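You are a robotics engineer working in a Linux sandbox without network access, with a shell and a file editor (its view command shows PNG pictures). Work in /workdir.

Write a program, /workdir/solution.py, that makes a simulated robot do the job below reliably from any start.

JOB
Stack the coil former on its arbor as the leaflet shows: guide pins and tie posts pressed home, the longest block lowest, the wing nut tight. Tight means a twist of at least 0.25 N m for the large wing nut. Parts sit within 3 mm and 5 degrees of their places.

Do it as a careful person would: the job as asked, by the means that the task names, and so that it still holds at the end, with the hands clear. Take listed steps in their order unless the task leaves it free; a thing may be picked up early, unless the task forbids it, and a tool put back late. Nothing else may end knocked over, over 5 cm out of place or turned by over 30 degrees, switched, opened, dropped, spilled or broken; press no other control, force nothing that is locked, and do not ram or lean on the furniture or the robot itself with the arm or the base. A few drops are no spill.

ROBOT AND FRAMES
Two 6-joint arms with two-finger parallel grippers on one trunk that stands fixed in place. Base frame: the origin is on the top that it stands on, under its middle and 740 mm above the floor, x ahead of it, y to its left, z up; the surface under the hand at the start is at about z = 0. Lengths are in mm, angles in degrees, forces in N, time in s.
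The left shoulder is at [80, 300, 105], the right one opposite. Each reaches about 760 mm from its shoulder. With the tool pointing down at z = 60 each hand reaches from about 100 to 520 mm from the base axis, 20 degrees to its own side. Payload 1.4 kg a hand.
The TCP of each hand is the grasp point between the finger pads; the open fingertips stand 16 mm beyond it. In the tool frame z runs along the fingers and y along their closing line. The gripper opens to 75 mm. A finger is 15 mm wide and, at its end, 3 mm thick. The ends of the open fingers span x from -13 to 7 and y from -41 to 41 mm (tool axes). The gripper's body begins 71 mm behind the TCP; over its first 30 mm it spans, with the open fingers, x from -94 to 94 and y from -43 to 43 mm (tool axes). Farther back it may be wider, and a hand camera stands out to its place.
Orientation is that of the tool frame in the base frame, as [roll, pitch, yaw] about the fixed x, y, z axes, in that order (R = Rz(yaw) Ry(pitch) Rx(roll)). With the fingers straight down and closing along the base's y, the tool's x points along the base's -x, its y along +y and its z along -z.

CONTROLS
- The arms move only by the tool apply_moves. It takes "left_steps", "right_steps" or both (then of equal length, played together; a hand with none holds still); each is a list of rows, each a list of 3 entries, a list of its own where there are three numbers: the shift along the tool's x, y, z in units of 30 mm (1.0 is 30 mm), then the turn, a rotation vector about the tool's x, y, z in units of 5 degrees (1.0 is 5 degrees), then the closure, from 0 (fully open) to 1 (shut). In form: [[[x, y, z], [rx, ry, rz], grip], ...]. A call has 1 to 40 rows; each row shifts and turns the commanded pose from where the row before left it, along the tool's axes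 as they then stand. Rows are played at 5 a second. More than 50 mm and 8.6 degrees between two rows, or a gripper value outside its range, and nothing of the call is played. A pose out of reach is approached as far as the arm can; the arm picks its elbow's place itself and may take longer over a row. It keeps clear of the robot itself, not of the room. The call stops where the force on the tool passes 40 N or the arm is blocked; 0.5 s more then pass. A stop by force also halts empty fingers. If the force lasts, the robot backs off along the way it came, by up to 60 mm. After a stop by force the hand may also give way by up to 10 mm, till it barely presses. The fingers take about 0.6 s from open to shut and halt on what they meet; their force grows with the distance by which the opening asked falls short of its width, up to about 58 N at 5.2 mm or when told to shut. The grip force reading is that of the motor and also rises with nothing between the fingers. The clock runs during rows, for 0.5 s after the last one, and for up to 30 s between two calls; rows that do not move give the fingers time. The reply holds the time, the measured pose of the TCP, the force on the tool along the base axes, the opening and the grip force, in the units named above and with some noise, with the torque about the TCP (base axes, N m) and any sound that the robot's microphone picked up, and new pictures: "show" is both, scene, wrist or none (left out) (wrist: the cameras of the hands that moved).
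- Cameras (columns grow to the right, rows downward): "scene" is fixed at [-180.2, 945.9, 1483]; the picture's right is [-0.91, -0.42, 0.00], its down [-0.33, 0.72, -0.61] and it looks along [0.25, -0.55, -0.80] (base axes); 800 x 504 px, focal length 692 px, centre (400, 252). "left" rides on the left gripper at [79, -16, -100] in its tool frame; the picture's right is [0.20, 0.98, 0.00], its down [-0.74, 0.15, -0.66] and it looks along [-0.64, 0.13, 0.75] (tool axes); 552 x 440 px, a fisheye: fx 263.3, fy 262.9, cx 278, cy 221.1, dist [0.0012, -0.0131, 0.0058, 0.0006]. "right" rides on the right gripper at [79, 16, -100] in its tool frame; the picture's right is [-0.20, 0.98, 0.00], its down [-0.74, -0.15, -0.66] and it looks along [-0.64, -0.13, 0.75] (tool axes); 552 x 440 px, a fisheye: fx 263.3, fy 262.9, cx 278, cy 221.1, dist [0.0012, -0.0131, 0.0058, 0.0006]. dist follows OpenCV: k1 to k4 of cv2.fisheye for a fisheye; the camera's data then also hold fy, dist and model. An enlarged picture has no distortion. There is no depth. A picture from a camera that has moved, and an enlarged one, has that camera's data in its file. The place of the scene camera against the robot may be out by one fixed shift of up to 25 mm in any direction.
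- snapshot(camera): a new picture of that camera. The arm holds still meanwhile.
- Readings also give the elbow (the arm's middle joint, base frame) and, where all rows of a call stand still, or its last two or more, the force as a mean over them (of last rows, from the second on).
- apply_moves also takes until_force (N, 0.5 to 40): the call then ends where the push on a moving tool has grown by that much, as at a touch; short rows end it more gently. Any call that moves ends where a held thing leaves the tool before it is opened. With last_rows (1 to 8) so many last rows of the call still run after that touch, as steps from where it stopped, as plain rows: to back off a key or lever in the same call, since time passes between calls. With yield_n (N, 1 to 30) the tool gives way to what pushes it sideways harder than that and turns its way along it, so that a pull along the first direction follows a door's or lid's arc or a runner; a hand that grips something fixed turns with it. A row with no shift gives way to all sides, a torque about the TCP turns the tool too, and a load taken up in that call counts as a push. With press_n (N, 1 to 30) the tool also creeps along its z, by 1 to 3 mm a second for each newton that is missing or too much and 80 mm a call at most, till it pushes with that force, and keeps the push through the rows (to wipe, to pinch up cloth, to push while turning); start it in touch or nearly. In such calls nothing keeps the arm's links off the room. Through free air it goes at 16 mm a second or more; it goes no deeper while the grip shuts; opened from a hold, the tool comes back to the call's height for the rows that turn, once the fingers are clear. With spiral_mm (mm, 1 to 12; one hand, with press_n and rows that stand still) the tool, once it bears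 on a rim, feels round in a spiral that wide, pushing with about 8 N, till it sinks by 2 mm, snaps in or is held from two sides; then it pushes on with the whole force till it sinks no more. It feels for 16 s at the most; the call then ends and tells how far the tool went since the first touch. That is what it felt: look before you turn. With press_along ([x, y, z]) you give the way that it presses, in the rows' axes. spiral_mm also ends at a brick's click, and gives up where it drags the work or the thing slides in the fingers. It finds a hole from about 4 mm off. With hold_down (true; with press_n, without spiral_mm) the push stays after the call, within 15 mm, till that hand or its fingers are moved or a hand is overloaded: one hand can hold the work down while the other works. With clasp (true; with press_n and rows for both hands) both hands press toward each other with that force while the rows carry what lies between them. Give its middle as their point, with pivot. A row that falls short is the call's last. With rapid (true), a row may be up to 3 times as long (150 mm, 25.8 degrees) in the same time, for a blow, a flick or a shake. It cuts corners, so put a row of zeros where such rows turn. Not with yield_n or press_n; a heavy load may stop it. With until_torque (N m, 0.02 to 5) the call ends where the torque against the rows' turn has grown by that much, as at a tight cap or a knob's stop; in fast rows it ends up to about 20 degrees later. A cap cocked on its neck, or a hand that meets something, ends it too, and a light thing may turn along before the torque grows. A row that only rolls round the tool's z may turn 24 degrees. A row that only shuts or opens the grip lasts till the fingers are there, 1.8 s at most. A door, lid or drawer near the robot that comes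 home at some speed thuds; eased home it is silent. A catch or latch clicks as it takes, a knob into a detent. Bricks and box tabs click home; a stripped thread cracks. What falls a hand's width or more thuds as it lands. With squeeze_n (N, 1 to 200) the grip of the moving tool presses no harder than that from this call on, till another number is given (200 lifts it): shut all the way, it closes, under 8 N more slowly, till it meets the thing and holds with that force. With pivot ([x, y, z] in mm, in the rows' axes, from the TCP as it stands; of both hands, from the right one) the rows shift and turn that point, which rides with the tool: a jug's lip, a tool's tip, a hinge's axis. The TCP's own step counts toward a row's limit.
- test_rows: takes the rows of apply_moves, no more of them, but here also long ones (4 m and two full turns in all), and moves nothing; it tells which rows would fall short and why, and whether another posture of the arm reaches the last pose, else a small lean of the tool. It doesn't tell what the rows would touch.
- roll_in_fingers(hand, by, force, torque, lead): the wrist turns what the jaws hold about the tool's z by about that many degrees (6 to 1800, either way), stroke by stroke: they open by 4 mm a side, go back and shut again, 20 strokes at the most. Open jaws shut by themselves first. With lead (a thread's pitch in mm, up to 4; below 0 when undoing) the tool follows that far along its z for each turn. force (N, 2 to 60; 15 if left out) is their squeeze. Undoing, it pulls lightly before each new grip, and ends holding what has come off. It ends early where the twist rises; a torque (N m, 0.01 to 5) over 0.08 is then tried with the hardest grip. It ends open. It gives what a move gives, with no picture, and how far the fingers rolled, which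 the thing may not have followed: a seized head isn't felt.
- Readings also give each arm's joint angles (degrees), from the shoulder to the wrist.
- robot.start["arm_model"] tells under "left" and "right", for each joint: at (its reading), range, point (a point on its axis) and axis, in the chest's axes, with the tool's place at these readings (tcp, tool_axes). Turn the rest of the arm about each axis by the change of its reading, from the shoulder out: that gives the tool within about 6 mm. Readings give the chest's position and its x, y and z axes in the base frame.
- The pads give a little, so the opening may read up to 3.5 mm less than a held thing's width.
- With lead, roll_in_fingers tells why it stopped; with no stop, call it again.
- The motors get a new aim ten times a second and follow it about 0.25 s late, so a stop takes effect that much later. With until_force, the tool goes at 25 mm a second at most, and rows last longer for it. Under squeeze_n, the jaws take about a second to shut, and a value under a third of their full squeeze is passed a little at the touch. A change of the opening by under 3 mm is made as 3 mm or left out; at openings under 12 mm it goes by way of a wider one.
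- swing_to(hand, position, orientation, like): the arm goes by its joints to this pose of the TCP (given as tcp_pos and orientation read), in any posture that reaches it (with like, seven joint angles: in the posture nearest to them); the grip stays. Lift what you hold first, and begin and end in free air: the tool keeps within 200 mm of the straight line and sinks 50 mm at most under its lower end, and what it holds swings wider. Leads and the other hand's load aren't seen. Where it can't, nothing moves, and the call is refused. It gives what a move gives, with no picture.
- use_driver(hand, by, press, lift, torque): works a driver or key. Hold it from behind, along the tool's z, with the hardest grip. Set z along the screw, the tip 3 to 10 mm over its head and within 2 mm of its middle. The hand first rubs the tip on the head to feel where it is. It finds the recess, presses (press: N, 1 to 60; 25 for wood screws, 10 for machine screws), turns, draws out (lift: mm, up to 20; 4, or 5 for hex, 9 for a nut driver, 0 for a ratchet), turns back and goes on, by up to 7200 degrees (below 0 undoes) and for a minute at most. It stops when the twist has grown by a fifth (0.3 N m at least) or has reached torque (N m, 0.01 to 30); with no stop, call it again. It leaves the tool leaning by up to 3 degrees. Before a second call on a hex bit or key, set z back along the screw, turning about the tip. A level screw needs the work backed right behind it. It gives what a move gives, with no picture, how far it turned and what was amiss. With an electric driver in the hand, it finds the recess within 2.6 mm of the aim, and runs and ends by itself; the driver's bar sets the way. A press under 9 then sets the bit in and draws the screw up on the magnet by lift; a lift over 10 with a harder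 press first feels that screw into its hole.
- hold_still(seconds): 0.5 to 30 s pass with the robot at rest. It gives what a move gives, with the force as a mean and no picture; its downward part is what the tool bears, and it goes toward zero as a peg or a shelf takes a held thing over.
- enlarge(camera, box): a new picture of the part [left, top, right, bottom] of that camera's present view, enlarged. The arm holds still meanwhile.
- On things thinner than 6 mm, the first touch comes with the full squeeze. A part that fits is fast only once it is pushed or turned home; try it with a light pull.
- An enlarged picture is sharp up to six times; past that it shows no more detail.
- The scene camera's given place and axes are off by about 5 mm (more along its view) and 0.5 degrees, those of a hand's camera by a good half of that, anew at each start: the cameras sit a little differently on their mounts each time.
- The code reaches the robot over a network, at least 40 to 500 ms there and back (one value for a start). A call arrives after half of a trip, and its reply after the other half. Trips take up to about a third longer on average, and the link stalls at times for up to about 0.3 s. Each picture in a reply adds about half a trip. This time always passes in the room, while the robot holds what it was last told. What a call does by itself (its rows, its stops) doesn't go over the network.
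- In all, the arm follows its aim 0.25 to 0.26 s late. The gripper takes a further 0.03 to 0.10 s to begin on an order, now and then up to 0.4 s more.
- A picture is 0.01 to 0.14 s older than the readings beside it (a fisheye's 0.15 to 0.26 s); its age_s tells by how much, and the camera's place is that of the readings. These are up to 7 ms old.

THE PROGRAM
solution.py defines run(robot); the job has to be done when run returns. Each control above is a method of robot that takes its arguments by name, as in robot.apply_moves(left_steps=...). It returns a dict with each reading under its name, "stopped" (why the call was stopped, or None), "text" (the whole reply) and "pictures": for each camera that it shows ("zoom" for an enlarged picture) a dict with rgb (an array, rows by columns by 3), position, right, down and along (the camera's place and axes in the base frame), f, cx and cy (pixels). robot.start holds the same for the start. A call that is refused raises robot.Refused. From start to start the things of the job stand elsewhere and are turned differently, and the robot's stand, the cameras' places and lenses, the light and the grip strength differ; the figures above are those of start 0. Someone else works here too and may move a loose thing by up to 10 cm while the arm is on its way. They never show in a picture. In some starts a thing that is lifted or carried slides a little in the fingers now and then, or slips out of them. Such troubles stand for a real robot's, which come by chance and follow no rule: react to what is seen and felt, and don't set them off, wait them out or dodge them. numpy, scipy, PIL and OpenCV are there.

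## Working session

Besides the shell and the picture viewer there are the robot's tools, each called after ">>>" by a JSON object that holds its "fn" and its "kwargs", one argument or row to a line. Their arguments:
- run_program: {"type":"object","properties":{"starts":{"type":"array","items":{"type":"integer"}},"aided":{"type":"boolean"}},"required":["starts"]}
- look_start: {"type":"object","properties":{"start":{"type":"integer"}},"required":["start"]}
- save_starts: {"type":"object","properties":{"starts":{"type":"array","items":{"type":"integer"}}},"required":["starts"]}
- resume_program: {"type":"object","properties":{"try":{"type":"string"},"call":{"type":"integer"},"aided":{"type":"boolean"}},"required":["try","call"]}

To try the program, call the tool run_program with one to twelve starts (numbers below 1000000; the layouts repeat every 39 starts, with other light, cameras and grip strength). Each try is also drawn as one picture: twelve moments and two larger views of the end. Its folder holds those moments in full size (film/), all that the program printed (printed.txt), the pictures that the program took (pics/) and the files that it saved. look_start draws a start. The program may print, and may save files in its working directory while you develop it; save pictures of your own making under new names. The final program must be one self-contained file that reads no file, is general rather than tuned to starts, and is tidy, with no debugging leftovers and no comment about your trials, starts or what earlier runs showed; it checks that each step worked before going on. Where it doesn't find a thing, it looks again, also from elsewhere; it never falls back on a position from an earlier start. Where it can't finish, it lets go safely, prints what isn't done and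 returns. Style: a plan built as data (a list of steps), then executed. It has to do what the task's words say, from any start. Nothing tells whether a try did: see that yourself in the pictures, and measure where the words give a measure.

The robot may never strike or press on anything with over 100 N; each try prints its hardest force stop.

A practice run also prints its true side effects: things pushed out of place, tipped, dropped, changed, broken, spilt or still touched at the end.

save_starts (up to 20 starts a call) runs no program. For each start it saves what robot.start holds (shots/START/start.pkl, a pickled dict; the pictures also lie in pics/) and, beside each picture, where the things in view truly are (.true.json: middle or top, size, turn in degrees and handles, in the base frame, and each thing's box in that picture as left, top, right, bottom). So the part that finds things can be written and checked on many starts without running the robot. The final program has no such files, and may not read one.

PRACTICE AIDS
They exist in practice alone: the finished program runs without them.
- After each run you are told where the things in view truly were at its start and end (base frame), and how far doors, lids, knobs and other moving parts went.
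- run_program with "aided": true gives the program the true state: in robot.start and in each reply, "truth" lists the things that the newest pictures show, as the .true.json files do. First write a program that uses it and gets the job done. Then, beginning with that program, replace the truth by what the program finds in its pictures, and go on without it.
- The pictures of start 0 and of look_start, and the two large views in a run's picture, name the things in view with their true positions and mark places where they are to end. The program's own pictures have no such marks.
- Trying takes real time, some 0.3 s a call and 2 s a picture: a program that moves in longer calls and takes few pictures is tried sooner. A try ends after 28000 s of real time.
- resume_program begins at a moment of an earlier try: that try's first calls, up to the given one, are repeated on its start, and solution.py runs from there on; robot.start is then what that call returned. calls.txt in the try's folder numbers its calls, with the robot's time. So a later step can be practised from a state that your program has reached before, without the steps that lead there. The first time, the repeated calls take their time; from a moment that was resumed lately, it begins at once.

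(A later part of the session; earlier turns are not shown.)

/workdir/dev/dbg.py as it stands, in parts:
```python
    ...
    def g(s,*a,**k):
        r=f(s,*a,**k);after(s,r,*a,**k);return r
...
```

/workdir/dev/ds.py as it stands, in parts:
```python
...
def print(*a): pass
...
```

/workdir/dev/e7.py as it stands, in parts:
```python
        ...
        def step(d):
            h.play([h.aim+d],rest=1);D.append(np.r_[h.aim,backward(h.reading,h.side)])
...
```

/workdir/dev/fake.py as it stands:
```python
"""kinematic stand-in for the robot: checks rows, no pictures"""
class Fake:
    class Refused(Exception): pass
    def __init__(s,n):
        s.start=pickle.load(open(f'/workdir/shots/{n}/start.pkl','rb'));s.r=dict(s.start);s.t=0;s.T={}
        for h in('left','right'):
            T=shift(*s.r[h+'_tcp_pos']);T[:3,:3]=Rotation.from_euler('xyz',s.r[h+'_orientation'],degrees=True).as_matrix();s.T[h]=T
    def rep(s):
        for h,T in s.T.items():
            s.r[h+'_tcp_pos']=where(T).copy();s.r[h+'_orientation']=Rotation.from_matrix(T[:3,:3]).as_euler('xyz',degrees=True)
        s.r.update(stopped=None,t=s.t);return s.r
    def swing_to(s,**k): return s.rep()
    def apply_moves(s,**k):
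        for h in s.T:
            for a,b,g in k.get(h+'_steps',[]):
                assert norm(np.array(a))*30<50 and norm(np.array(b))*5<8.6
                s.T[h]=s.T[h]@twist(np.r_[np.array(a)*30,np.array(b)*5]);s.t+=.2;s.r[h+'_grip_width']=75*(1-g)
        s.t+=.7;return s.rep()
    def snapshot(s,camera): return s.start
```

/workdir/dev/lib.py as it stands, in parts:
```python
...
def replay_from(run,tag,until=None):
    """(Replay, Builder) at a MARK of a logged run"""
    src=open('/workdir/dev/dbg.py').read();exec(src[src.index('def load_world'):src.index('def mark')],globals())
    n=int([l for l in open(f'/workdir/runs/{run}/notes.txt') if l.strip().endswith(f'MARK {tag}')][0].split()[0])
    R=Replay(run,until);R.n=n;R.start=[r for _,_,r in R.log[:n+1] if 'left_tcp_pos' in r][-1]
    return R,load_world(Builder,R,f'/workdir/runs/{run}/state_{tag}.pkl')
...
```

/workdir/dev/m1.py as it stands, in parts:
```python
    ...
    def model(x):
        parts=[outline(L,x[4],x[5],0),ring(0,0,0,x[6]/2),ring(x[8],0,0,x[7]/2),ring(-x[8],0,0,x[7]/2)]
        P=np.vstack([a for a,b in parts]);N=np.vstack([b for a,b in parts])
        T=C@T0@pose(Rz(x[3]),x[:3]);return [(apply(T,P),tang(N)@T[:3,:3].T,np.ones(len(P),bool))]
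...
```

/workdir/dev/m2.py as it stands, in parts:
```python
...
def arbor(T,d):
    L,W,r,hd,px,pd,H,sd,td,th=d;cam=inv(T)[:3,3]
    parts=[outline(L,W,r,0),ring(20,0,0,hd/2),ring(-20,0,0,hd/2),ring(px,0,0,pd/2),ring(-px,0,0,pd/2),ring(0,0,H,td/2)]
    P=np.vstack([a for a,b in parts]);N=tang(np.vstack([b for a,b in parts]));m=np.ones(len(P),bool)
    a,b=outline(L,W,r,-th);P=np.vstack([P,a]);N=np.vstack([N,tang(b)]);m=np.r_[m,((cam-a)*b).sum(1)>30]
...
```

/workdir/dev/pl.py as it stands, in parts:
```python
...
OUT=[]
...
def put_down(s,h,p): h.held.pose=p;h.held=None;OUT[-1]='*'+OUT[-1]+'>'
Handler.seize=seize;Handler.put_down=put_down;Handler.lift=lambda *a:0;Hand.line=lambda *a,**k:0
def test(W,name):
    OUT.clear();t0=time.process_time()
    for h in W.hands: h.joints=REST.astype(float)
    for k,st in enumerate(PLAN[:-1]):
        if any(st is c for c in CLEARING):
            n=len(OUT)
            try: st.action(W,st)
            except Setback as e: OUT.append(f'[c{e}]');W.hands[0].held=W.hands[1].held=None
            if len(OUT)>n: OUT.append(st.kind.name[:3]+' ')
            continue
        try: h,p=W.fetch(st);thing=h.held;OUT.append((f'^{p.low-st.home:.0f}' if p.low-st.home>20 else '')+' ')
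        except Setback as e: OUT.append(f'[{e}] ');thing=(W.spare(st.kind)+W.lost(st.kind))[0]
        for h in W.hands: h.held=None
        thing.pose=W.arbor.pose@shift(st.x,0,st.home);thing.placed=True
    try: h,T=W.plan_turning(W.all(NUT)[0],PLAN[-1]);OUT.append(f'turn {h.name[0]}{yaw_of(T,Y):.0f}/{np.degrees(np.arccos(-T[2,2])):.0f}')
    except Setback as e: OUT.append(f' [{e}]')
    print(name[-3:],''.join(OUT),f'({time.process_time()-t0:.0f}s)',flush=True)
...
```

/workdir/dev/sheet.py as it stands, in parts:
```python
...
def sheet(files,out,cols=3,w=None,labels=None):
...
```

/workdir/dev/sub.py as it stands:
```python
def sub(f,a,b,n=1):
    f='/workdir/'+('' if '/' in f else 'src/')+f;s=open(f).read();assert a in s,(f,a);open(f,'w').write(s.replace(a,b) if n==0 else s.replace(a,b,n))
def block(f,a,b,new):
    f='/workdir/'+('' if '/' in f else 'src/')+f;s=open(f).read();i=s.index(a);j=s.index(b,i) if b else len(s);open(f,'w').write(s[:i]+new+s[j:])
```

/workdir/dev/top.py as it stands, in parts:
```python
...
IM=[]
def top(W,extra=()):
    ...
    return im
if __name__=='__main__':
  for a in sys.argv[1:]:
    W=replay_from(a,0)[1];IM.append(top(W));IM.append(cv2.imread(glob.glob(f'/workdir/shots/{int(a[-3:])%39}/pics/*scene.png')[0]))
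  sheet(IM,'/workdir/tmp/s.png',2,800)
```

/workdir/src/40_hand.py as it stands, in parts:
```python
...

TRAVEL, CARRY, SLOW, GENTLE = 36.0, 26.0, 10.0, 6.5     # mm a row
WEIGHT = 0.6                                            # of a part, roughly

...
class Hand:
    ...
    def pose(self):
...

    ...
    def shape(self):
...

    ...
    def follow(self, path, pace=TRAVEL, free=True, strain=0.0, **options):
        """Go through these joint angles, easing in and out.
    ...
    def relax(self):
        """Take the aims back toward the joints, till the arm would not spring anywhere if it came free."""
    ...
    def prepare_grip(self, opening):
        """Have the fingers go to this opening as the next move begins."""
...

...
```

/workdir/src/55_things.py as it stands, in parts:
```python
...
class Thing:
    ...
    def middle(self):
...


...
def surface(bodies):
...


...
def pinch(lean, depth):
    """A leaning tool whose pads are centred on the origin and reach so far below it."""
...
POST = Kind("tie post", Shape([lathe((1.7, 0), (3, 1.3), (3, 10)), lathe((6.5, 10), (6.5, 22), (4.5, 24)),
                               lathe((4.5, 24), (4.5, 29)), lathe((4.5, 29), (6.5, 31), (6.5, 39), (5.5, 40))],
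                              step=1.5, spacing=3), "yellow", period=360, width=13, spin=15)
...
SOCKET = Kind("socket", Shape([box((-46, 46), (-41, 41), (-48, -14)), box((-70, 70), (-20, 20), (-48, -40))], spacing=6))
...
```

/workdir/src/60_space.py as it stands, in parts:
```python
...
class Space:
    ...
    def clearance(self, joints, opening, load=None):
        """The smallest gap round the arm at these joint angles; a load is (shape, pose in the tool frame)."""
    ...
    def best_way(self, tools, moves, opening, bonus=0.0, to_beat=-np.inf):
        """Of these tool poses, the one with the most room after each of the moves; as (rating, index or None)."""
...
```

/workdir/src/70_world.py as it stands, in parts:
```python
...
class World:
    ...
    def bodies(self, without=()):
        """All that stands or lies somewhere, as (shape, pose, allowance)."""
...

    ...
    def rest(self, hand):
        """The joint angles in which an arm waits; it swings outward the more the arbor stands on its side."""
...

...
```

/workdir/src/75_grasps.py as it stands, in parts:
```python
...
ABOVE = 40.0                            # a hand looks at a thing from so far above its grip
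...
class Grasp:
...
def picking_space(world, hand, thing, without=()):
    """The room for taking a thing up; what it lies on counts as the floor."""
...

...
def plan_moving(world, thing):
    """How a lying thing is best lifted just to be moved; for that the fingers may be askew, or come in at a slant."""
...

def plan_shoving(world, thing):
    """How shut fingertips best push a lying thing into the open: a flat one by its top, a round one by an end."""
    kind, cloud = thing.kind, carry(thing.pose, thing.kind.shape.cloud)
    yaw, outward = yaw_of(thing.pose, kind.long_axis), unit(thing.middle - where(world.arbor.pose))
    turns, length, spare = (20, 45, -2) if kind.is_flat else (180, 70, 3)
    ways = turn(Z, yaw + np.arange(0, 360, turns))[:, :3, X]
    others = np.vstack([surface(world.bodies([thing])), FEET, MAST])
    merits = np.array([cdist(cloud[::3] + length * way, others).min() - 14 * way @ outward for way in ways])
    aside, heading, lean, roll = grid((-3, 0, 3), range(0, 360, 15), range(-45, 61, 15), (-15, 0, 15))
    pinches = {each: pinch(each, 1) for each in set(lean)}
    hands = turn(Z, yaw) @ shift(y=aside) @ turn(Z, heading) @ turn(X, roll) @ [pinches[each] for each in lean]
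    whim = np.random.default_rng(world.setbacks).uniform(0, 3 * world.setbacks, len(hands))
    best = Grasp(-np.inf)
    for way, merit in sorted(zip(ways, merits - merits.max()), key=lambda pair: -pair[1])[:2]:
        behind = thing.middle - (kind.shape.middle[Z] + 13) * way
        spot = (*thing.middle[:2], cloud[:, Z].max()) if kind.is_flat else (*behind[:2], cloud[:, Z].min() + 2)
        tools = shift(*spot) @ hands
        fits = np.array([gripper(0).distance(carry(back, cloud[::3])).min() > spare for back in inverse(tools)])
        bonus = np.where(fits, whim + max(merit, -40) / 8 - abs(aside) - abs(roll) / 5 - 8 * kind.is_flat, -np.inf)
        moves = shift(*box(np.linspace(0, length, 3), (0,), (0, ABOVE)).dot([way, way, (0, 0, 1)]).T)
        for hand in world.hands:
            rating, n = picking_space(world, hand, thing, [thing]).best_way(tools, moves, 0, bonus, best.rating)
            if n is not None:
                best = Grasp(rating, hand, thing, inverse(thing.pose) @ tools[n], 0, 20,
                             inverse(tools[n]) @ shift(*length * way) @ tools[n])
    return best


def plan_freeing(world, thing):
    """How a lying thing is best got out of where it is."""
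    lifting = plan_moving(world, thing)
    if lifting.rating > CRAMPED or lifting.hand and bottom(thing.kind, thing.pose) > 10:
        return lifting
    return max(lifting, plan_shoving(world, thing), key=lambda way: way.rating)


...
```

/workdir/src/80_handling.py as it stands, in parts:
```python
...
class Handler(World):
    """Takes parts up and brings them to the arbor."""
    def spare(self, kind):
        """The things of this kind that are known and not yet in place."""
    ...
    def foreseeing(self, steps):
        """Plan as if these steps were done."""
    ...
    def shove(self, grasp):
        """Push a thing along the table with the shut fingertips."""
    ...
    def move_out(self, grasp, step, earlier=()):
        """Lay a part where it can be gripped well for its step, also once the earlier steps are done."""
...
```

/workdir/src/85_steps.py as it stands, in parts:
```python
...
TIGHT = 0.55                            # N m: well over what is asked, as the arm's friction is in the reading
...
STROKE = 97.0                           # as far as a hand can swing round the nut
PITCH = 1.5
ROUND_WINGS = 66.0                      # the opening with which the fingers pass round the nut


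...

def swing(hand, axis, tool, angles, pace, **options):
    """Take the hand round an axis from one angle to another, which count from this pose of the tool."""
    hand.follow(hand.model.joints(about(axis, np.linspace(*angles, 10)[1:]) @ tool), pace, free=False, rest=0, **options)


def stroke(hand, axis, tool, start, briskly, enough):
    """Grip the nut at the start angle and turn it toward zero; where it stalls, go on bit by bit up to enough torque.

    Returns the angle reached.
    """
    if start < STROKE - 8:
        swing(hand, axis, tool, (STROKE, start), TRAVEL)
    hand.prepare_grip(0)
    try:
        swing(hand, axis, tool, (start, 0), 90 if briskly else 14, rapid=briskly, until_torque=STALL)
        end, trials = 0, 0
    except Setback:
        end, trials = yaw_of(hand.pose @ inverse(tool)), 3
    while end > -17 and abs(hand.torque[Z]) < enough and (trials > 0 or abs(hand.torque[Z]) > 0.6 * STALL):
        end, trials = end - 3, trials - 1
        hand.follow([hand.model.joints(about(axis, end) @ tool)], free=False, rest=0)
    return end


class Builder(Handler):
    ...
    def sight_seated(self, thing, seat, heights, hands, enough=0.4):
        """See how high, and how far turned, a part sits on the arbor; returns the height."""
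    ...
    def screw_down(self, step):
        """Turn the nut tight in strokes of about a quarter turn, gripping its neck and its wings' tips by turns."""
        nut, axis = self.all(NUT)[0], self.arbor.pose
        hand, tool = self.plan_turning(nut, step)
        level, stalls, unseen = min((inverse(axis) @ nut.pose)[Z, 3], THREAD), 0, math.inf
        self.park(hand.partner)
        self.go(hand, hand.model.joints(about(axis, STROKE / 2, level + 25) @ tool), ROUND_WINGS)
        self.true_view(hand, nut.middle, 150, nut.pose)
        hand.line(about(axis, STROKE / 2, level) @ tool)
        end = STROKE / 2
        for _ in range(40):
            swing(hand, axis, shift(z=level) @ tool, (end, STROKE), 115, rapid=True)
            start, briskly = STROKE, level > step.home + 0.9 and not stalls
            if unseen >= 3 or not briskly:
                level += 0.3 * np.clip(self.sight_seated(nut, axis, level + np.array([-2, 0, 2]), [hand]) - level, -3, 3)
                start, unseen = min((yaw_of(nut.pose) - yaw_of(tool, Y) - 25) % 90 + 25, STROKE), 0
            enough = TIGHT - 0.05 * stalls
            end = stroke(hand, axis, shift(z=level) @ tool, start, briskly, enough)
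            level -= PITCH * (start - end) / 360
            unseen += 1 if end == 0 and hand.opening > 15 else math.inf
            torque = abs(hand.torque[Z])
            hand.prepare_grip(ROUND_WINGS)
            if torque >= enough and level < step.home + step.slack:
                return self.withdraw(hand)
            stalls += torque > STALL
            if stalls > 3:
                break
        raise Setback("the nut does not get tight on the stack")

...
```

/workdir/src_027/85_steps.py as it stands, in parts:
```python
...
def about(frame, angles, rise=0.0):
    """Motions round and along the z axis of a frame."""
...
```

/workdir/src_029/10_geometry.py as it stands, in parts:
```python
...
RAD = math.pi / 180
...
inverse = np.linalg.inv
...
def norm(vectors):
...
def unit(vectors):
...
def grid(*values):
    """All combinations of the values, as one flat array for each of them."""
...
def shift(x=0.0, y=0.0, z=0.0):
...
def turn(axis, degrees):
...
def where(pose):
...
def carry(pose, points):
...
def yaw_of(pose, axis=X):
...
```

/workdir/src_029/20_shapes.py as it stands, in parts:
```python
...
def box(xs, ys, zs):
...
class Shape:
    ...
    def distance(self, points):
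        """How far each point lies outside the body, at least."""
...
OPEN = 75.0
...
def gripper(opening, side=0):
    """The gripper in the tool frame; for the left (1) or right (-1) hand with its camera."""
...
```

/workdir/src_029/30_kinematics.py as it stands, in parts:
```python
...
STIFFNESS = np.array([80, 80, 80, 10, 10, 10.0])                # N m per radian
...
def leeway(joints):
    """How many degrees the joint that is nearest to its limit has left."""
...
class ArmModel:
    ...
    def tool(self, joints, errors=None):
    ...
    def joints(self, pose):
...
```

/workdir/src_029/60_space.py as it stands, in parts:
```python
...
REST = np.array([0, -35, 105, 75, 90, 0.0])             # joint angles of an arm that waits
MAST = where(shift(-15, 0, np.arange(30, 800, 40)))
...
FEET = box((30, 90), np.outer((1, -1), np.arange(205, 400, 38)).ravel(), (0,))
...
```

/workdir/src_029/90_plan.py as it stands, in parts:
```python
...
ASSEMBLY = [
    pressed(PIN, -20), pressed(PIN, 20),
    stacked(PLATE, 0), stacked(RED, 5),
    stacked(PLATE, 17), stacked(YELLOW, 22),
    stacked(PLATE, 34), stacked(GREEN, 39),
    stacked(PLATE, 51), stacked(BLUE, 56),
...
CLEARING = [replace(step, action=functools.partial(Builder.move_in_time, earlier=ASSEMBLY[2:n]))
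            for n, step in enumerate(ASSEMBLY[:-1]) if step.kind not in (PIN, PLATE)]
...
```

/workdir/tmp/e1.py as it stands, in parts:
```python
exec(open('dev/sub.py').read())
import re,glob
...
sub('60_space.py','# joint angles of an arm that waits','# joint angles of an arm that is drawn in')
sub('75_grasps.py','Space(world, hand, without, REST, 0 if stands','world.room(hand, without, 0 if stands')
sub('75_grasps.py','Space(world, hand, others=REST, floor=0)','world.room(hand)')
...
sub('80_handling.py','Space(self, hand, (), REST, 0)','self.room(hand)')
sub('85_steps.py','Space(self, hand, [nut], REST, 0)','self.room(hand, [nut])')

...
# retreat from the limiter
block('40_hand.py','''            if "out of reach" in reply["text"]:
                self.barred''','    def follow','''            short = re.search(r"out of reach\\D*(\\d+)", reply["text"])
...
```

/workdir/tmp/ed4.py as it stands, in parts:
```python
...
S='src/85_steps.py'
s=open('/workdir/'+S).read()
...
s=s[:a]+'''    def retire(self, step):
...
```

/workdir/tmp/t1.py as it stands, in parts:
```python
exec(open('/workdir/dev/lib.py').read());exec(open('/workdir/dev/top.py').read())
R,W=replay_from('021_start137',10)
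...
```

```bash
cd /workdir && cat > tmp/e2.py <<'E'
exec(open('dev/sub.py').read())
sub('85_steps.py','''ROUND_WINGS = 66.0                      # the opening with which the fingers pass round the nut
''','')
sub('85_steps.py','ROUND_WINGS','OPEN',0)
sub('85_steps.py','''def swing(hand, axis, tool, angles, pace, **options):
    """Take the hand round an axis from one angle to another, which count from this pose of the tool."""
    hand.follow(hand.model.joints(about(axis, np.linspace(*angles, 10)[1:]) @ tool), pace, free=False, rest=0, **options)
''','''def swing(hand, axis, tool, angles, pace, rest=0, **options):
    """Take the hand round an axis from one angle to another, which count from this pose of the tool."""
    path = hand.model.joints(about(axis, np.linspace(*angles, 10)[1:]) @ tool)
    hand.follow(path, pace, free=False, rest=rest, rapid=pace > TRAVEL, **options)
''')
sub('85_steps.py','90 if briskly else 14, rapid=briskly, until_torque','BRISK if briskly else 14, until_torque')
sub('40_hand.py','TRAVEL, CARRY, SLOW, GENTLE = 36.0, 26.0, 10.0, 6.5     # mm a row\nWEIGHT = 0.6                                            # of a part, roughly',
 'BRISK, TRAVEL, CARRY, SLOW, GENTLE = 80.0, 36.0, 26.0, 10.0, 6.5        # mm a row\nWEIGHT = 0.6                                                            # of a part, roughly')
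sub('85_steps.py','''        end, trials = end - 3, trials - 1
        hand.follow([hand.model.joints(about(axis, end) @ tool)], free=False, rest=0)
    return end
''','''        end, trials = end - np.clip((enough + 0.15 - abs(hand.torque[Z])) / STIFFNESS[-1] / RAD, 1.5, 3), trials - 1
        with contextlib.suppress(Setback):
            hand.follow([hand.model.joints(about(axis, end) @ tool)], free=False, rest=0)
    torque, has_held = abs(hand.torque[Z]), hand.opening > 15
    with contextlib.suppress(Setback):
        hand.relax()
    hand.prepare_grip(OPEN)
    return end, torque, has_held
''')
sub('85_steps.py','''    Returns the angle reached.
''','''    Returns the angle and the torque reached, and whether the fingers kept a proper hold.
''')
block('85_steps.py','''            swing(hand, axis, shift(z=level) @ tool, (end, STROKE), 115''','''            if torque >= enough and level''','''            start, briskly = STROKE, level > step.home + 0.9 and not stalls
            must_look = unseen >= 3 or not briskly
            swing(hand, axis, shift(z=level) @ tool, (end, STROKE), BRISK if briskly else TRAVEL, rest=2 * must_look)
            if must_look:
                level += 0.3 * np.clip(self.sight_seated(nut, axis, level + np.array([-2, 0, 2]), [hand]) - level, -3, 3)
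                start, unseen = min((yaw_of(nut.pose) - yaw_of(tool, Y) - 25) % 90 + 25, STROKE), 0
            enough = TIGHT - 0.05 * stalls
            end, torque, has_held = stroke(hand, axis, shift(z=level) @ tool, start, briskly, enough)
            level -= PITCH * (start - end) / 360
            unseen += 1 if end == 0 and has_held else math.inf
''')
E
python tmp/e2.py; export OMP_NUM_THREADS=1; python dev/nut.py 029 | cut -c1-700 | head -40; time python dev/pl.py 029_start250 029_start258 027_start219 023_start180 029_start271 024_start193 027_start233 029_start246 029_start267 022_start165
```

```text
237 <97.6 62> 4/49 8/18 7/48 <96.8 -23> 7/19 5/49 5/18 <96.2 68> 4/49 4/18 9/48 <95.5 -25> 4/19 5/49 5/18 <94.1 67> 4/49 4/18 7/48 <93.4 -25> 6/19 5/49 6/18 <92.3 67> 5/49 7/18 10/48 <91.0 -22> 7/18 <90.4 66> 2/49 <90.2 -9> 22/18 30/18 32/18 34/18 40/18 42/18 44/18 <92.6 60> ! 8/48 67/48 The coil former is stacked and its nut is tight.
241 <98.5 78> 5/49 9/19 8/48 <95.5 -24> 9/19 7/49 7/18 <96.2 66> 7/49 6/19 8/48 <95.2 -21> 9/19 7/49 4/18 <94.1 62> 8/49 6/19 6/48 <93.0 -24> 7/19 4/49 3/18 <91.8 61> 9/49 7/19 8/48 <90.7 -23> 5/19 <89.2 81> 5/49 <90.0 -16> 25/19 23/19 15/18 <89.9 -96> ! 4/49 35/49 35/49 37/49 66/49 The coil former is stacked and its nut is tight.
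244 <98.7 -54> 7/18 12/18 7/49 <98.2 -76> 6/19 8/49 5/19 <97.2 26> 9/49 5/19 5/49 <96.1 -72> 4/19 10/49 6/19 <94.6 27> 7/49 5/19 5/48 <93.7 -55> 4/18 9/18 5/48 <92.5 -57> 8/18 3/18 7/48 <91.9 -59> 10/18 5/18 <91.8 32> 9/31 <91.3 -31> 3/49 <91.3 -81> 8/19 <90.0 52> 5/19 <91.0 59> 6/19 <90.9 61> 8/19 <91.0 59> 9/19 <91.0 61> 8/19 <90.9 64> 8/19 <91.0 65> 7/19 <91.0 60> 7/19 <91.0 65> 8/19 <91.0 64> 10/19 <90.9 63> 10/19 <91.1 62> 8/19 <90.9 65> 7/19 <91.0 65> 7/19 Setback: the nut does not get tight on the stack. TIME UP
246 <99.6 87> 7/19 7/49 9/18 <98.6 19> 5/49 9/19 6/49 <97.5 -86> 9/19 8/49 11/19 <96.4 32> ! 1/18 5/18 8/18 5/18 <95.2 -2> 7/49 4/19 7/48 <95.6 -64> 6/18 7/48 6/18 <94.6 39> 6/19 5/48 6/19 <92.7 26> 4/49 9/19 8/49 <92.3 -77> 0/19 8/48 5/19 <90.7 33> ! 0/18 6/18 8/18 8/18 <90.7 61> 8/19 <90.5 18> 16/49 <91.0 -78> ! 1/19 40/19 37/19 37/19 38/19 33/19 27/19 22/18 13/18 <91.2 85> ! 2/18 66/18 The coil former is stacked and its nut is tight.
248 <98.9 62> 10/19 6/49 4/18 <98.1 -2> 5/49 7/18 6/48 <97.0 -91> 10/19 7/49 10/18 <96.2 -3> 6/49 9/18 4/48 <94.2 88> 9/19 4/49 10/18 <93.1 -9> 8/49 10/18 8/48 <92.2 85> 10/19 5/49 6/18 <90.8 -9> 6/49 <90.6 -81> 5/18 <90.2 1> 8/49 <89.8 -80> ! 5/18 25/18 26/18 34/18 37/18 33/18 40/18 34/19 31/19 24/19 15/18 <89.9 60> ! 1/18 51/18 101/18 The coil former is stacked and its nut is tight.
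251 <98.1 47> 8/18 8/49 6/18 <97.2 -8> 10/49 9/18 8/48 <96.3 -91> 8/18 10/49 13/18 <95.4 -7> 8/49 9/18 7/48 <94.2 -89> 5/18 6/49 6/18 <93.1 -8> 9/49 5/18 6/48 <92.1 87> 7/18 5/49 6/18 <90.8 -9> 7/49 <90.6 -80> 11/18 <90.1 3> 4/49 <89.9 -79> ! 3/18 33/18 37/18 39/18 40/18 38/18 34/18 25/18 22/18 18/18 <89.8 43> ! 23/18 100/18 The coil former is stacked and its nut is tight.
258 <99.9 67> 7/19 7/49 7/18 <99.0 15> 3/49 5/18 4/48 <98.7 -75> 5/19 6/49 9/18 <96.9 12> 7/49 3/18 6/48 <96.4 -75> 5/19 3/49 7/18 <93.7 11> 5/49 10/18 5/48 <92.4 -73> 5/19 7/48 6/18 <92.3 9> 6/49 6/18 8/31 <90.7 92> ! 1/17 32/17 49/17 75/18 The coil former is stacked and its nut is tight.
267 <97.9 62> 4/19 7/49 2/18 <97.2 8> 7/49 7/18 7/48 <95.7 -77> 6/19 6/49 4/18 <95.3 9> 8/49 6/18 6/48 ! Setback: the left arm was stopped: stopped in row  <93.8 42> ! 9/18 9/18 10/18 9/18 <93.8 42> 8/48 5/18 9/49 <90.7 -63> 7/19 7/49 11/17 <89.9 0> 6/49 <89.6 -65> 9/18 <90.7 17> 9/49 <89.5 -67> 8/18 <89.9 14> 7/49 <89.6 -69> ! 3/18 36/18 32/19 26/19 17/19 <89.7 66> ! 6/18 38/18 45/18 105/18 The coil former is stacked and its nut is tight.
268 <98.1 -85> 5/49 7/18 4/48 <96.3 -14> 2/19 7/49 8/18 <96.2 78> 6/49 4/19 2/48 <95.3 -13> 5/19 6/49 10/18 <91.8 68> 4/49 10/19 9/47 ! Setback: the right arm was stopped: stopped in row <92.9 -68> 2/48 9/17 ! 8/17 4/17 7/17 10/17 <93.3 65> 4/49 7/19 3/48 <92.0 -15> 8/19 <90.6 94> 6/49 <89.4 -5> 7/18 <90.0 -76> ! 1/49 34/49 38/49 35/49 64/49 The coil former is stacked and its nut is tight.
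270 <99.2 -65> 6/19 9/49 4/18 <99.9 68> 7/49 6/19 8/48 <99.9 68> Setback: the wing nut does not show on the arbor. <99.3 -21> 5/19 5/49 4/17 <98.5 60> 8/49 5/18 7/47 <98.5 60> Setback: the wing nut does not show on the arbor. <96.8 -30> 7/19 6/49 6/18 <96.6 62> 6/49 5/18 7/2 <91.5 79> 7/49 9/18 11/2 <90.0 -97> 7/49 ! 14/18 18/18 33/18 40/19 34/19 26/19 24/18 16/18 <89.7 -67> ! 5/18 46/18 63/18 The coil former is stacked and its nut is tight.
271 <99.1 79> 2/49 4/18 5/48 <97.9 -13> 6/19 10/49 5/18 <95.2 74> 7/49 4/18 4/48 <95.2 -12> 7/19 8/49 3/18 <94.2 72> 4/49 7/18 ! 5/17 10/17 7/17 2/17 <93.1 -42> 6/19 6/49 4/18 <91.9 72> 8/49 6/18 6/48 <90.6 -12> 5/19 <90.6 -85> 6/49 <90.0 11> ! 5/18 34/18 38/18 35/18 50/18 47/18 44/18 36/18 36/18 34/19 26/19 <89.7 76> ! 19/49 97/49 The coil former is stacked and its nut is tight.Traceback (most recent call last):
  File "/workdir/dev/pl.py", line 29, in <module>
    test(W,a)
    ~~~~^^^^^
  File "/workdir/dev/pl.py", line 14, in test
    try: st.action(W,st)
         ~~~~~~~~~^^^^^^
  File "/workdir/src/80_handling.py", line 234, in move_in_time
    self.move_out(now, step, earlier)
    ~~~~~~~~~~~~~^^^^^^^^^^^^^^^^^^^^
  File "/workdir/src/80_handling.py", line 216, in move_out
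    return self.shove(grasp)
           ~~~~~~~~~~^^^^^^^
  File "/workdir/src/80_handling.py", line 90, in shove
    hand, thing, tool = grasp.hand, grasp.thing, self.hover(grasp)
                                                 ~~~~~~~~~~^^^^^^^
  File "/workdir/src/80_handling.py", line 78, in hover
    self.park(hand.partner)
    ~~~~~~~~~^^^^^^^^^^^^^^
  File "/workdir/src/70_world.py", line 64, in park
    self.go(hand, self.rest(hand))
    ~~~~~~~^^^^^^^^^^^^^^^^^^^^^^^
  File "/workdir/src/70_world.py", line 51, in go
    hand.follow(Space(self, hand).route(joints), CARRY if hand.held else TRAVEL)
    ~~~~~~~~~~~^^^^^^^^^^^^^^^^^^^^^^^^^^^^^^^^^^^^^^^^^^^^^^^^^^^^^^^^^^^^^^^^^
  File "/workdir/src/40_hand.py", line 134, in follow
    self.learn_trail(way * (abs(places[-1] - places[max(-4, -count)]) > 0.5))
    ~~~~~~~~~~~~~~~~^^^^^^^^^^^^^^^^^^^^^^^^^^^^^^^^^^^^^^^^^^^^^^^^^^^^^^^^^
  File "/workdir/src/40_hand.py", line 145, in learn_trail
    self.anchor()
    ~~~~~~~~~~~^^
  File "/workdir/src/40_hand.py", line 80, in anchor
    self.take(self.robot.swing_to(hand=self.name, position=where(pose).tolist(), orientation=angles.tolist()))
              ~~~~~~~~~~~~~~~~~~~^^^^^^^^^^^^^^^^^^^^^^^^^^^^^^^^^^^^^^^^^^^^^^^^^^^^^^^^^^^^^^^^^^^^^^^^^^^^
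  File "<string>", line 29, in call
Replay.End: call 66: swing_to but log has enlarge

real	0m44.220s
user	0m43.464s
sys	0m0.652s
```

```bash
cd /workdir && export OMP_NUM_THREADS=1 && cat > tmp/e3.py <<'E'
exec(open('dev/sub.py').read())
sub('dev/pl.py','Handler.seize=seize;','''def shove(s,g):
    T=g.thing.pose@g.grip;M=T@g.shove@inverse(T);g.thing.pose=M@g.thing.pose;OUT.append(f'<shove {g.hand.name[0]}{g.rating:.0f} {where(M).round()} tilt {np.degrees(np.arccos(-T[2,2])):.0f}>')
Handler.shove=shove;Handler.seize=seize;''')
sub('dev/pl.py','h.joints=REST.astype(float)','h.joints=W.rest(h)')
E
python tmp/e3.py; (python dev/pl.py 029_start250 029_start258 027_start219 023_start180 029_start271 > tmp/a.txt 2>&1 &  python dev/pl.py 024_start193 027_start233 029_start246 029_start267 022_start165 > tmp/b.txt 2>&1; wait); cat tmp/a.txt tmp/b.txt
```

```text
250 r13 r7 <shove r-13 [ 13. -69.   0.] tilt 33>*r14>tie l15 r6 l20 r19 l17 r18 l17 l4 l14 r3 l16 r14 *r7>l13 l16 turn r90/45 (82s)
258 r11 l9 <shove l9 [-12.  69.   0.] tilt 15>tie l6 *r14>l14 l11 *r15>l9 l10 l12 l9 l8 l9 *r15>l-7 l8 *l8>r11 *l-3>l13 l6 turn l30/25 (83s)
219 r11 l9 <shove l-0 [-12.  69.   0.] tilt 15>tie l6 *r14>l14 l11 *r15>l8 l10 l12 l9 l8 l8 *r15>l-7 <shove l7 [ -6. -45.   0.] tilt 30><shove l-10 [ -6. -45.   0.] tilt 30><shove l-11 [ -6. -45.  -0.] tilt 15><shove l-9 [ 10. -44.   0.] tilt 15><shove l7 [-33. -30.  -0.] tilt 15>[the plate was not got into a good grip] *l8>r11 *l-5>l13 l6 turn l30/30 (146s)
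180 r11 l9 <shove l-2 [-12.  69.   0.] tilt 21>tie l6 *r14>l13 l11 *r15>l5 l10 l12 l9 l8 l8 *r15>l-10 l7 *l8>r11 *l-3>l13 l6 turn l30/30 (89s)
271 r15 r9 *l-19>tie l16 r16 l21 r21 l20 r15 l18 <shove r6 [-9. 44.  0.] tilt 0>r16 l17 l-4 l17 r10 l8 r10 turn r90/40 (80s)
193 r15 r9 *l-17>tie l16 r16 l21 r20 l20 r15 l17 <shove r4 [-9. 44.  0.] tilt 0>r16 l17 l-4 l17 r10 l9 r10 turn r90/40 (76s)
233 r9 l10 *l-6>tie l9 l-6 l13 *r15>l13 l16 l-12 l13 l8 l12 *r15>l-8 l11 r13 l-12 l14 turn l30/25 (75s)
246 r15 r9 *l5>win l16 r15 l18 r16 l17 *r15>r17 l16 r16 l13 r4 l3 *l15>r14 l-3 l18 turn l10/45 (211s)
267 r11 l7 *r-15>win l15 r7 l20 r7 l18 r3 l18 l14 l18 r1 *l15>l10 r12 *l15>l14 r18 turn l20/50 (32s)
165 r13 r7 *r8>tie r6 r16 r10 r9 r9 *r3>r17 *l15>r4 r17 *l14>r7 *r11>r0 *l14>r7 r14 *r15>l11 l19 turn r80/25 (81s)
```

```bash
cd /workdir && export OMP_NUM_THREADS=1 && cat > tmp/e3.py <<'E'
exec(open('dev/sub.py').read())
block('80_handling.py','        for thing, _ in itertools.product','    def make_room','''        for thing in self.spare(step.kind):
            for _ in range(3):
                if norm(thing.middle - where(self.arbor.pose)) > 220:
                    break
                with self.foreseeing(earlier):
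                    later = plan_moving(self, thing).rating
                now = plan_freeing(self, thing) if later < CRAMPED else Grasp(later)
                if now.rating <= later + 2:
                    break
                self.move_out(now, step, earlier)

''')
E
python tmp/e3.py; cat > tmp/g5.py <<'E'
exec(open('/workdir/dev/top.py').read().split("if __name__")[0])
for run in sys.argv[1:]:
    W=replay_from(run,'c' if os.path.exists(f'/workdir/runs/{run}/state_c.pkl') else 2)[1]
    for h in W.hands: h.joints=W.rest(h)
    t=min(W.spare(POST),key=lambda t:norm(t.middle-where(W.arbor.pose)))
    t0=time.process_time();g=plan_shoving(W,t);print(run,round(g.rating,1),round(time.process_time()-t0),'s',t.middle,yaw_of(t.pose,Z),where(W.arbor.pose),yaw_of(W.arbor.pose))
    ex=[]
    if g.hand:
        T=t.pose@g.grip;S=picking_space(W,g.hand,t,[t])
        for P in (T,T@g.shove,shift(z=40)@T,shift(z=40)@T@g.shove):
            q=g.hand.model.joints(P);print('  ',leeway(q).round(1),round(S.clearance(q,0),1),[(th.kind.name,round(d,1)) for th in W.things+[Thing(SOCKET,W.arbor.pose)] if th.pose is not None and (d:=gripper(0,g.hand.side).distance(carry(inverse(P)@th.pose,th.kind.shape.cloud)).min())<9])
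        ex=[(gripper(0,g.hand.side),T,None)]
    IM.append(top(W,ex))
sheet(IM,'/workdir/tmp/s.png',2,800)
E
python tmp/g5.py 029_start250 029_start258 029_start271 027_start219
```

```text
029_start250 -12.7 5 s [452.35 -48.58   5.19] 101.01851110005347 [401.38 -41.09  48.  ] 89.06785962799569
   19.3 3.2 [('tie post', np.float64(4.2)), ('socket', np.float64(2.9))]
   16.5 8.2 [('pin block', np.float64(8.2)), ('tie post', np.float64(7.1))]
   10.0 5.7 [('socket', np.float64(5.7))]
   7.7 15.6 []
029_start258 9.0 5 s [336.44 163.38   5.91] -80.16595334471364 [391.12 167.95  48.  ] 90.36926407457479
   47.2 8.0 [('tie post', np.float64(6.6)), ('socket', np.float64(7.6))]
   41.9 9.0 [('tie post', np.float64(4.7))]
   38.2 8.8 [('socket', np.float64(8.8))]
   41.4 17.8 []
029_start271 -inf 6 s [447.1  -22.44   1.82] 137.09145173326957 [389.7  -46.16  48.  ] 88.35687986259632
027_start219 -0.1 8 s [340.99 162.49   5.62] -80.17841831553578 [391.65 167.18  48.  ] 90.26820457059972
   50.3 5.0 [('tie post', np.float64(5.7)), ('socket', np.float64(3.7))]
   37.8 9.0 [('tie post', np.float64(5.8))]
   41.9 7.5 [('socket', np.float64(7.5))]
   43.9 13.5 []
```

View /workdir/tmp/s.png

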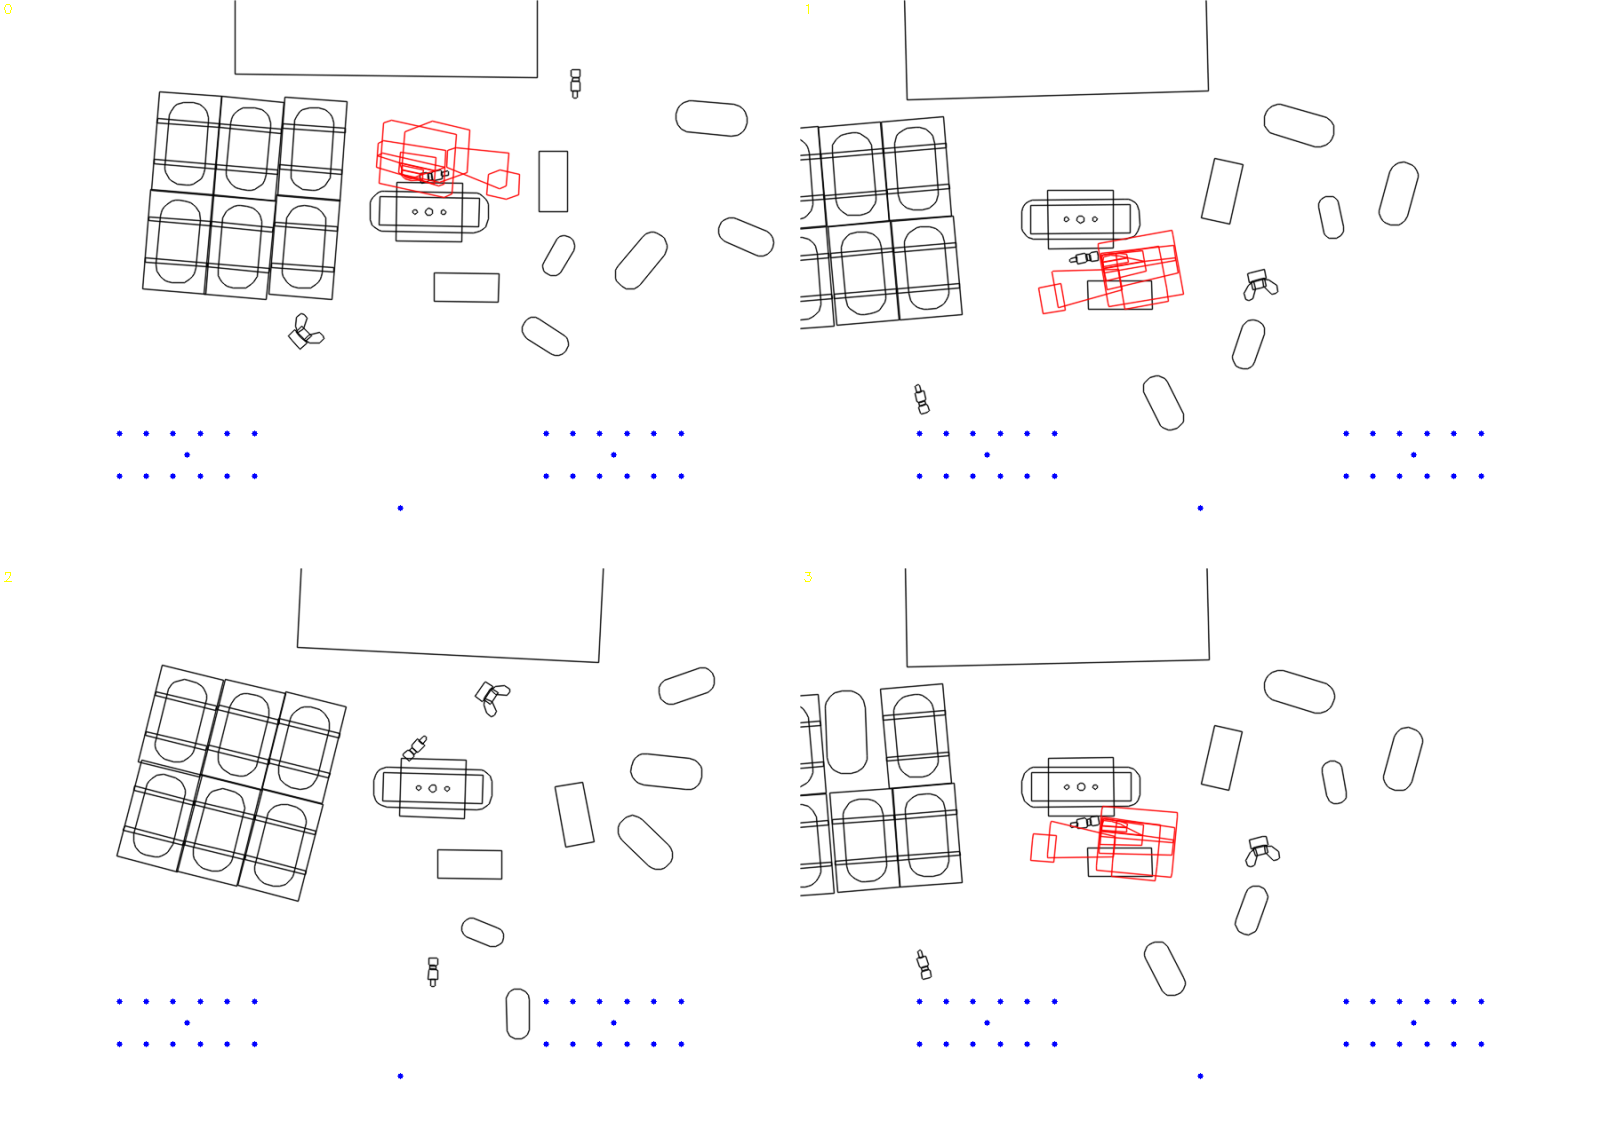

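```bash
cd /workdir && export OMP_NUM_THREADS=1 && cat > tmp/e3.py <<'E'
exec(open('dev/sub.py').read())
block('75_grasps.py','def plan_shoving','def plan_freeing','''def shoves(world, thing):
    """The ways to push a lying thing, as (merit, where the fingertips begin, how they move).

    A flat thing is drawn along by its top; a round one would roll from under that, and is pushed from behind.
    """
    kind, cloud = thing.kind, carry(thing.pose, thing.kind.shape.cloud)
    others = np.vstack([surface(world.bodies([thing])), FEET, MAST])
    inward = unit(where(world.arbor.pose) - thing.middle)
    for angle in range(0, 360, 10):
        way = turn(Z, yaw_of(thing.pose, kind.long_axis) + angle)[:3, X]
        if kind.is_flat:
            spot, move, merit = (*thing.middle[:2], cloud[:, Z].max()), 45 * way, 14 * way @ inward
        else:
            behind = thing.middle + way * (((cloud - thing.middle) @ way).min() - 13)
            spot, move = (*behind[:2], cloud[:, Z].min() + 2), 70 * way
            lane = cdist(spot + np.outer(np.linspace(0, 1, 8), move), others).min()
            merit = 8 * min(lane, 10) - 30 * abs(math.sin(angle * RAD))
        yield merit + cdist(cloud[::3] + move, others).min(), spot, move


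def plan_shoving(world, thing):
    """How a lying thing is best pushed into the open with the shut fingertips."""
    cloud, spare = carry(thing.pose, thing.kind.shape.cloud[::3]), -2 if thing.kind.is_flat else 3
    aside, heading, lean, roll = grid((-3, 0, 3), range(0, 360, 15), range(-45, 61, 15), (-15, 0, 15))
    pinches = {each: pinch(each, 1) for each in set(lean)}
    stances = shift(y=aside) @ turn(Z, heading) @ turn(X, roll) @ [pinches[each] for each in lean]
    whim = np.random.default_rng(world.setbacks).uniform(0, 3 * world.setbacks, len(stances))
    best = Grasp(-np.inf)
    for rank, (_, spot, move) in enumerate(sorted(shoves(world, thing), key=lambda shove: -shove[0])[:3]):
        tools = shift(*spot) @ turn(Z, math.atan2(move[Y], move[X]) / RAD) @ stances
        fits = np.array([gripper(0).distance(carry(back, cloud)).min() > spare for back in inverse(tools)])
        bonus = np.where(fits, whim - rank - abs(aside) - abs(roll) / 5 - 8 * thing.kind.is_flat, -np.inf)
        moves = shift(*(box((0, 0.5, 1), (0,), (0, ABOVE)) @ [move, move, (0, 0, 1)]).T)
        for hand in world.hands:
            rating, n = picking_space(world, hand, thing, [thing]).best_way(tools, moves, 0, bonus, best.rating)
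            if n is not None:
                best = Grasp(rating, hand, thing, inverse(thing.pose) @ tools[n], 0, 20, shift(*move @ tools[n, :3, :3]))
    return best


''')
sub('75_grasps.py','''shift(*(box((0, 0.5, 1), (0,), (0, ABOVE)) @ [move, move, (0, 0, 1)]).T)''','''np.array([shift(*share * move[:2], rise) for share in (0, 0.5, 1) for rise in (0, ABOVE)])''')
E
python tmp/e3.py; (python tmp/g5.py 029_start250 029_start258 027_start233 > tmp/a.txt & python tmp/g5.py 029_start271 027_start219 024_start193 > tmp/b.txt; wait); cat tmp/a.txt tmp/b.txt | sed 's/np.float64//g'
```

```text
029_start250 -1.6 10 s [452.35 -48.58   5.19] 101.01851110005347 [401.38 -41.09  48.  ] 89.06785962799569
   28.5 7.6 [('pin block', (7.6)), ('tie post', (3.7))]
   28.9 4.8 [('arbor', (5.2)), ('tie post', (8.3)), ('socket', (4.8))]
   20.3 10.0 []
   20.3 7.3 [('socket', (7.3))]
029_start258 12.0 3 s [336.44 163.38   5.91] -80.16595334471364 [391.12 167.95  48.  ] 90.36926407457479
   36.9 9.0 [('tie post', (1.9)), ('socket', (8.0))]
   46.9 9.0 [('socket', (8.2))]
   43.0 8.8 [('socket', (8.8))]
   43.6 9.3 []
027_start233 15.0 1 s [315.68 144.12   5.86] -136.31063141704365 [386.99 171.73  48.  ] 91.51312700182442
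   35.6 11.0 [('tie post', (8.1))]
   39.0 10.8 []
   27.0 24.0 []
   29.8 24.7 []
029_start271 10.3 6 s [447.1  -22.44   1.82] 137.09145173326957 [389.7  -46.16  48.  ] 88.35687986259632
   25.9 11.0 [('tie post', (5.4))]
   19.8 8.3 [('socket', (8.3))]
   17.9 13.4 []
   15.3 17.9 []
027_start219 9.0 7 s [340.99 162.49   5.62] -80.17841831553578 [391.65 167.18  48.  ] 90.26820457059972
   34.6 9.0 [('tie post', (2.0))]
   42.0 9.0 []
   41.0 8.5 [('socket', (8.5))]
   48.1 8.9 [('socket', (8.9))]
024_start193 11.0 5 s [449.18 -19.04   5.26] 136.8657733767786 [390.97 -44.89  48.  ] 88.51661955236709
   25.0 11.0 [('tie post', (5.4))]
   19.2 11.0 []
   16.9 15.3 []
   14.0 20.6 []
```

```bash
cd /workdir && export OMP_NUM_THREADS=1 && cat > tmp/e3.py <<'E'
exec(open('dev/sub.py').read())
sub('75_grasps.py','carry(thing.pose, thing.kind.shape.cloud[::3]), -2 if thing.kind.is_flat else 3','carry(thing.pose, thing.kind.shape.cloud), -2 if thing.kind.is_flat else 4')
E
python tmp/e3.py; (python tmp/g5.py 029_start250 029_start258 > tmp/a.txt & python dev/pl.py 029_start271 > tmp/b.txt; wait); cat tmp/a.txt tmp/b.txt | sed 's/np.float64//g'; cat dev/harness.py dev/build.sh; cat > tmp/cut2.py <<'E'

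WALL_LIMIT=1800
PLAN=ASSEMBLY[:2]+CLEARING+ASSEMBLY[13:]
E
dev/build.sh dev/dbg.py tmp/cut2.py; python -c "import solution"; for l in 16 24 37 10 36 33 34; do echo $l: $((273+l)) $((312+l)) $((351+l)); done
```

```text
029_start250 -1.8 8 s [452.35 -48.58   5.19] 101.01851110005347 [401.38 -41.09  48.  ] 89.06785962799569
   29.0 4.4 [('arbor', (7.1)), ('tie post', (5.7)), ('socket', (4.4))]
   28.3 7.4 [('pin block', (7.4)), ('tie post', (6.7))]
   20.4 8.4 [('socket', (8.4))]
   20.2 9.6 []
029_start258 12.0 3 s [336.44 163.38   5.91] -80.16595334471364 [391.12 167.95  48.  ] 90.36926407457479
   44.6 9.0 [('tie post', (6.4))]
   64.1 9.0 [('tie post', (6.8))]
   37.9 9.3 []
   56.1 9.8 []
271 r15 r9 <shove r10 [-9. 69. -0.] tilt 15>tie l16 r16 l21 r21 l20 r15 l18 <shove r6 [-16.  42.   0.] tilt 0>r18 l17 l-4 l17 r7 l-10 r10 turn r90/40 (84s)

# ---- dev harness (not part of the final program)
import pickle, time, traceback, builtins, os
np.set_printoptions(precision=2, suppress=True, linewidth=200)
WALL_LIMIT = globals().get('WALL_LIMIT', 1500)
class TimeUp(BaseException): pass
class Recorder:
    def __init__(s, robot):
        s._r = robot; s.Refused = robot.Refused; s.start = robot.start; s.log = [('start', {}, s.slim(robot.start))]; s.t = robot.start['t']; s.t0 = time.time()
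    def slim(s, r):
        r = dict(r); r['pictures'] = {k: {a: b for a, b in p.items() if a != 'rgb'} for k, p in (r.get('pictures') or {}).items()}
        r['wall'] = time.time()
        return r
    def __getattr__(s, name):
        def call(**k):
            if time.time() - s.t0 > WALL_LIMIT or os.path.exists('/workdir/tmp/STOP'): raise TimeUp()
            try: r = getattr(s._r, name)(**k)
            except s.Refused as e:
                s.log.append((name, k, 'REFUSED ' + str(e))); print('REFUSED', name, e); raise
            s.log.append((name, k, s.slim(r))); s.t = r.get('t', s.t)
            if r.get('stopped'): print('STOPPED', r['stopped'][:90])
            if r.get('heard'): print('HEARD', r['heard'])
            if len(s.log) % 50 == 0: pickle.dump(s.log, open('log.pkl', 'wb'))
            return r
        return call
NOTES = []
def print(*a):
    NOTES.append('%d %.0fs ' % (len(REC.log) - 1, REC.t) + ' '.join(str(x) for x in a))
    with open('notes.txt', 'a') as f: f.write(NOTES[-1] + '\n')
_run = run
def run(robot):
    global REC
    REC = Recorder(robot); t0 = time.time(); c0 = time.process_time()
    try: _run(REC)
    except TimeUp: print('TIME UP')
    except Exception: print(traceback.format_exc()); builtins.print('CRASH')
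    finally:
        pickle.dump(REC.log, open('log.pkl', 'wb'))
        builtins.print(NOTES[-1][:160] if NOTES else '', '| setbacks', sum('Setback' in n for n in NOTES), '| wall', round(time.time() - t0), 'cpu', round(time.process_time() - c0))
#!/bin/bash
# build.sh [extra dev files...]  -> solution.py with the harness ; build.sh final -> clean
cd /workdir
if [ "$1" = final ]; then cat src/[0-9]*.py > solution.py; else cat src/[0-9]*.py "$@" dev/harness.py > solution.py; fi
python3 -m py_compile solution.py && wc -l solution.py
2376 solution.py
16: 289 328 367
24: 297 336 375
37: 310 349 388
10: 283 322 361
36: 309 348 387
33: 306 345 384
34: 307 346 385
```

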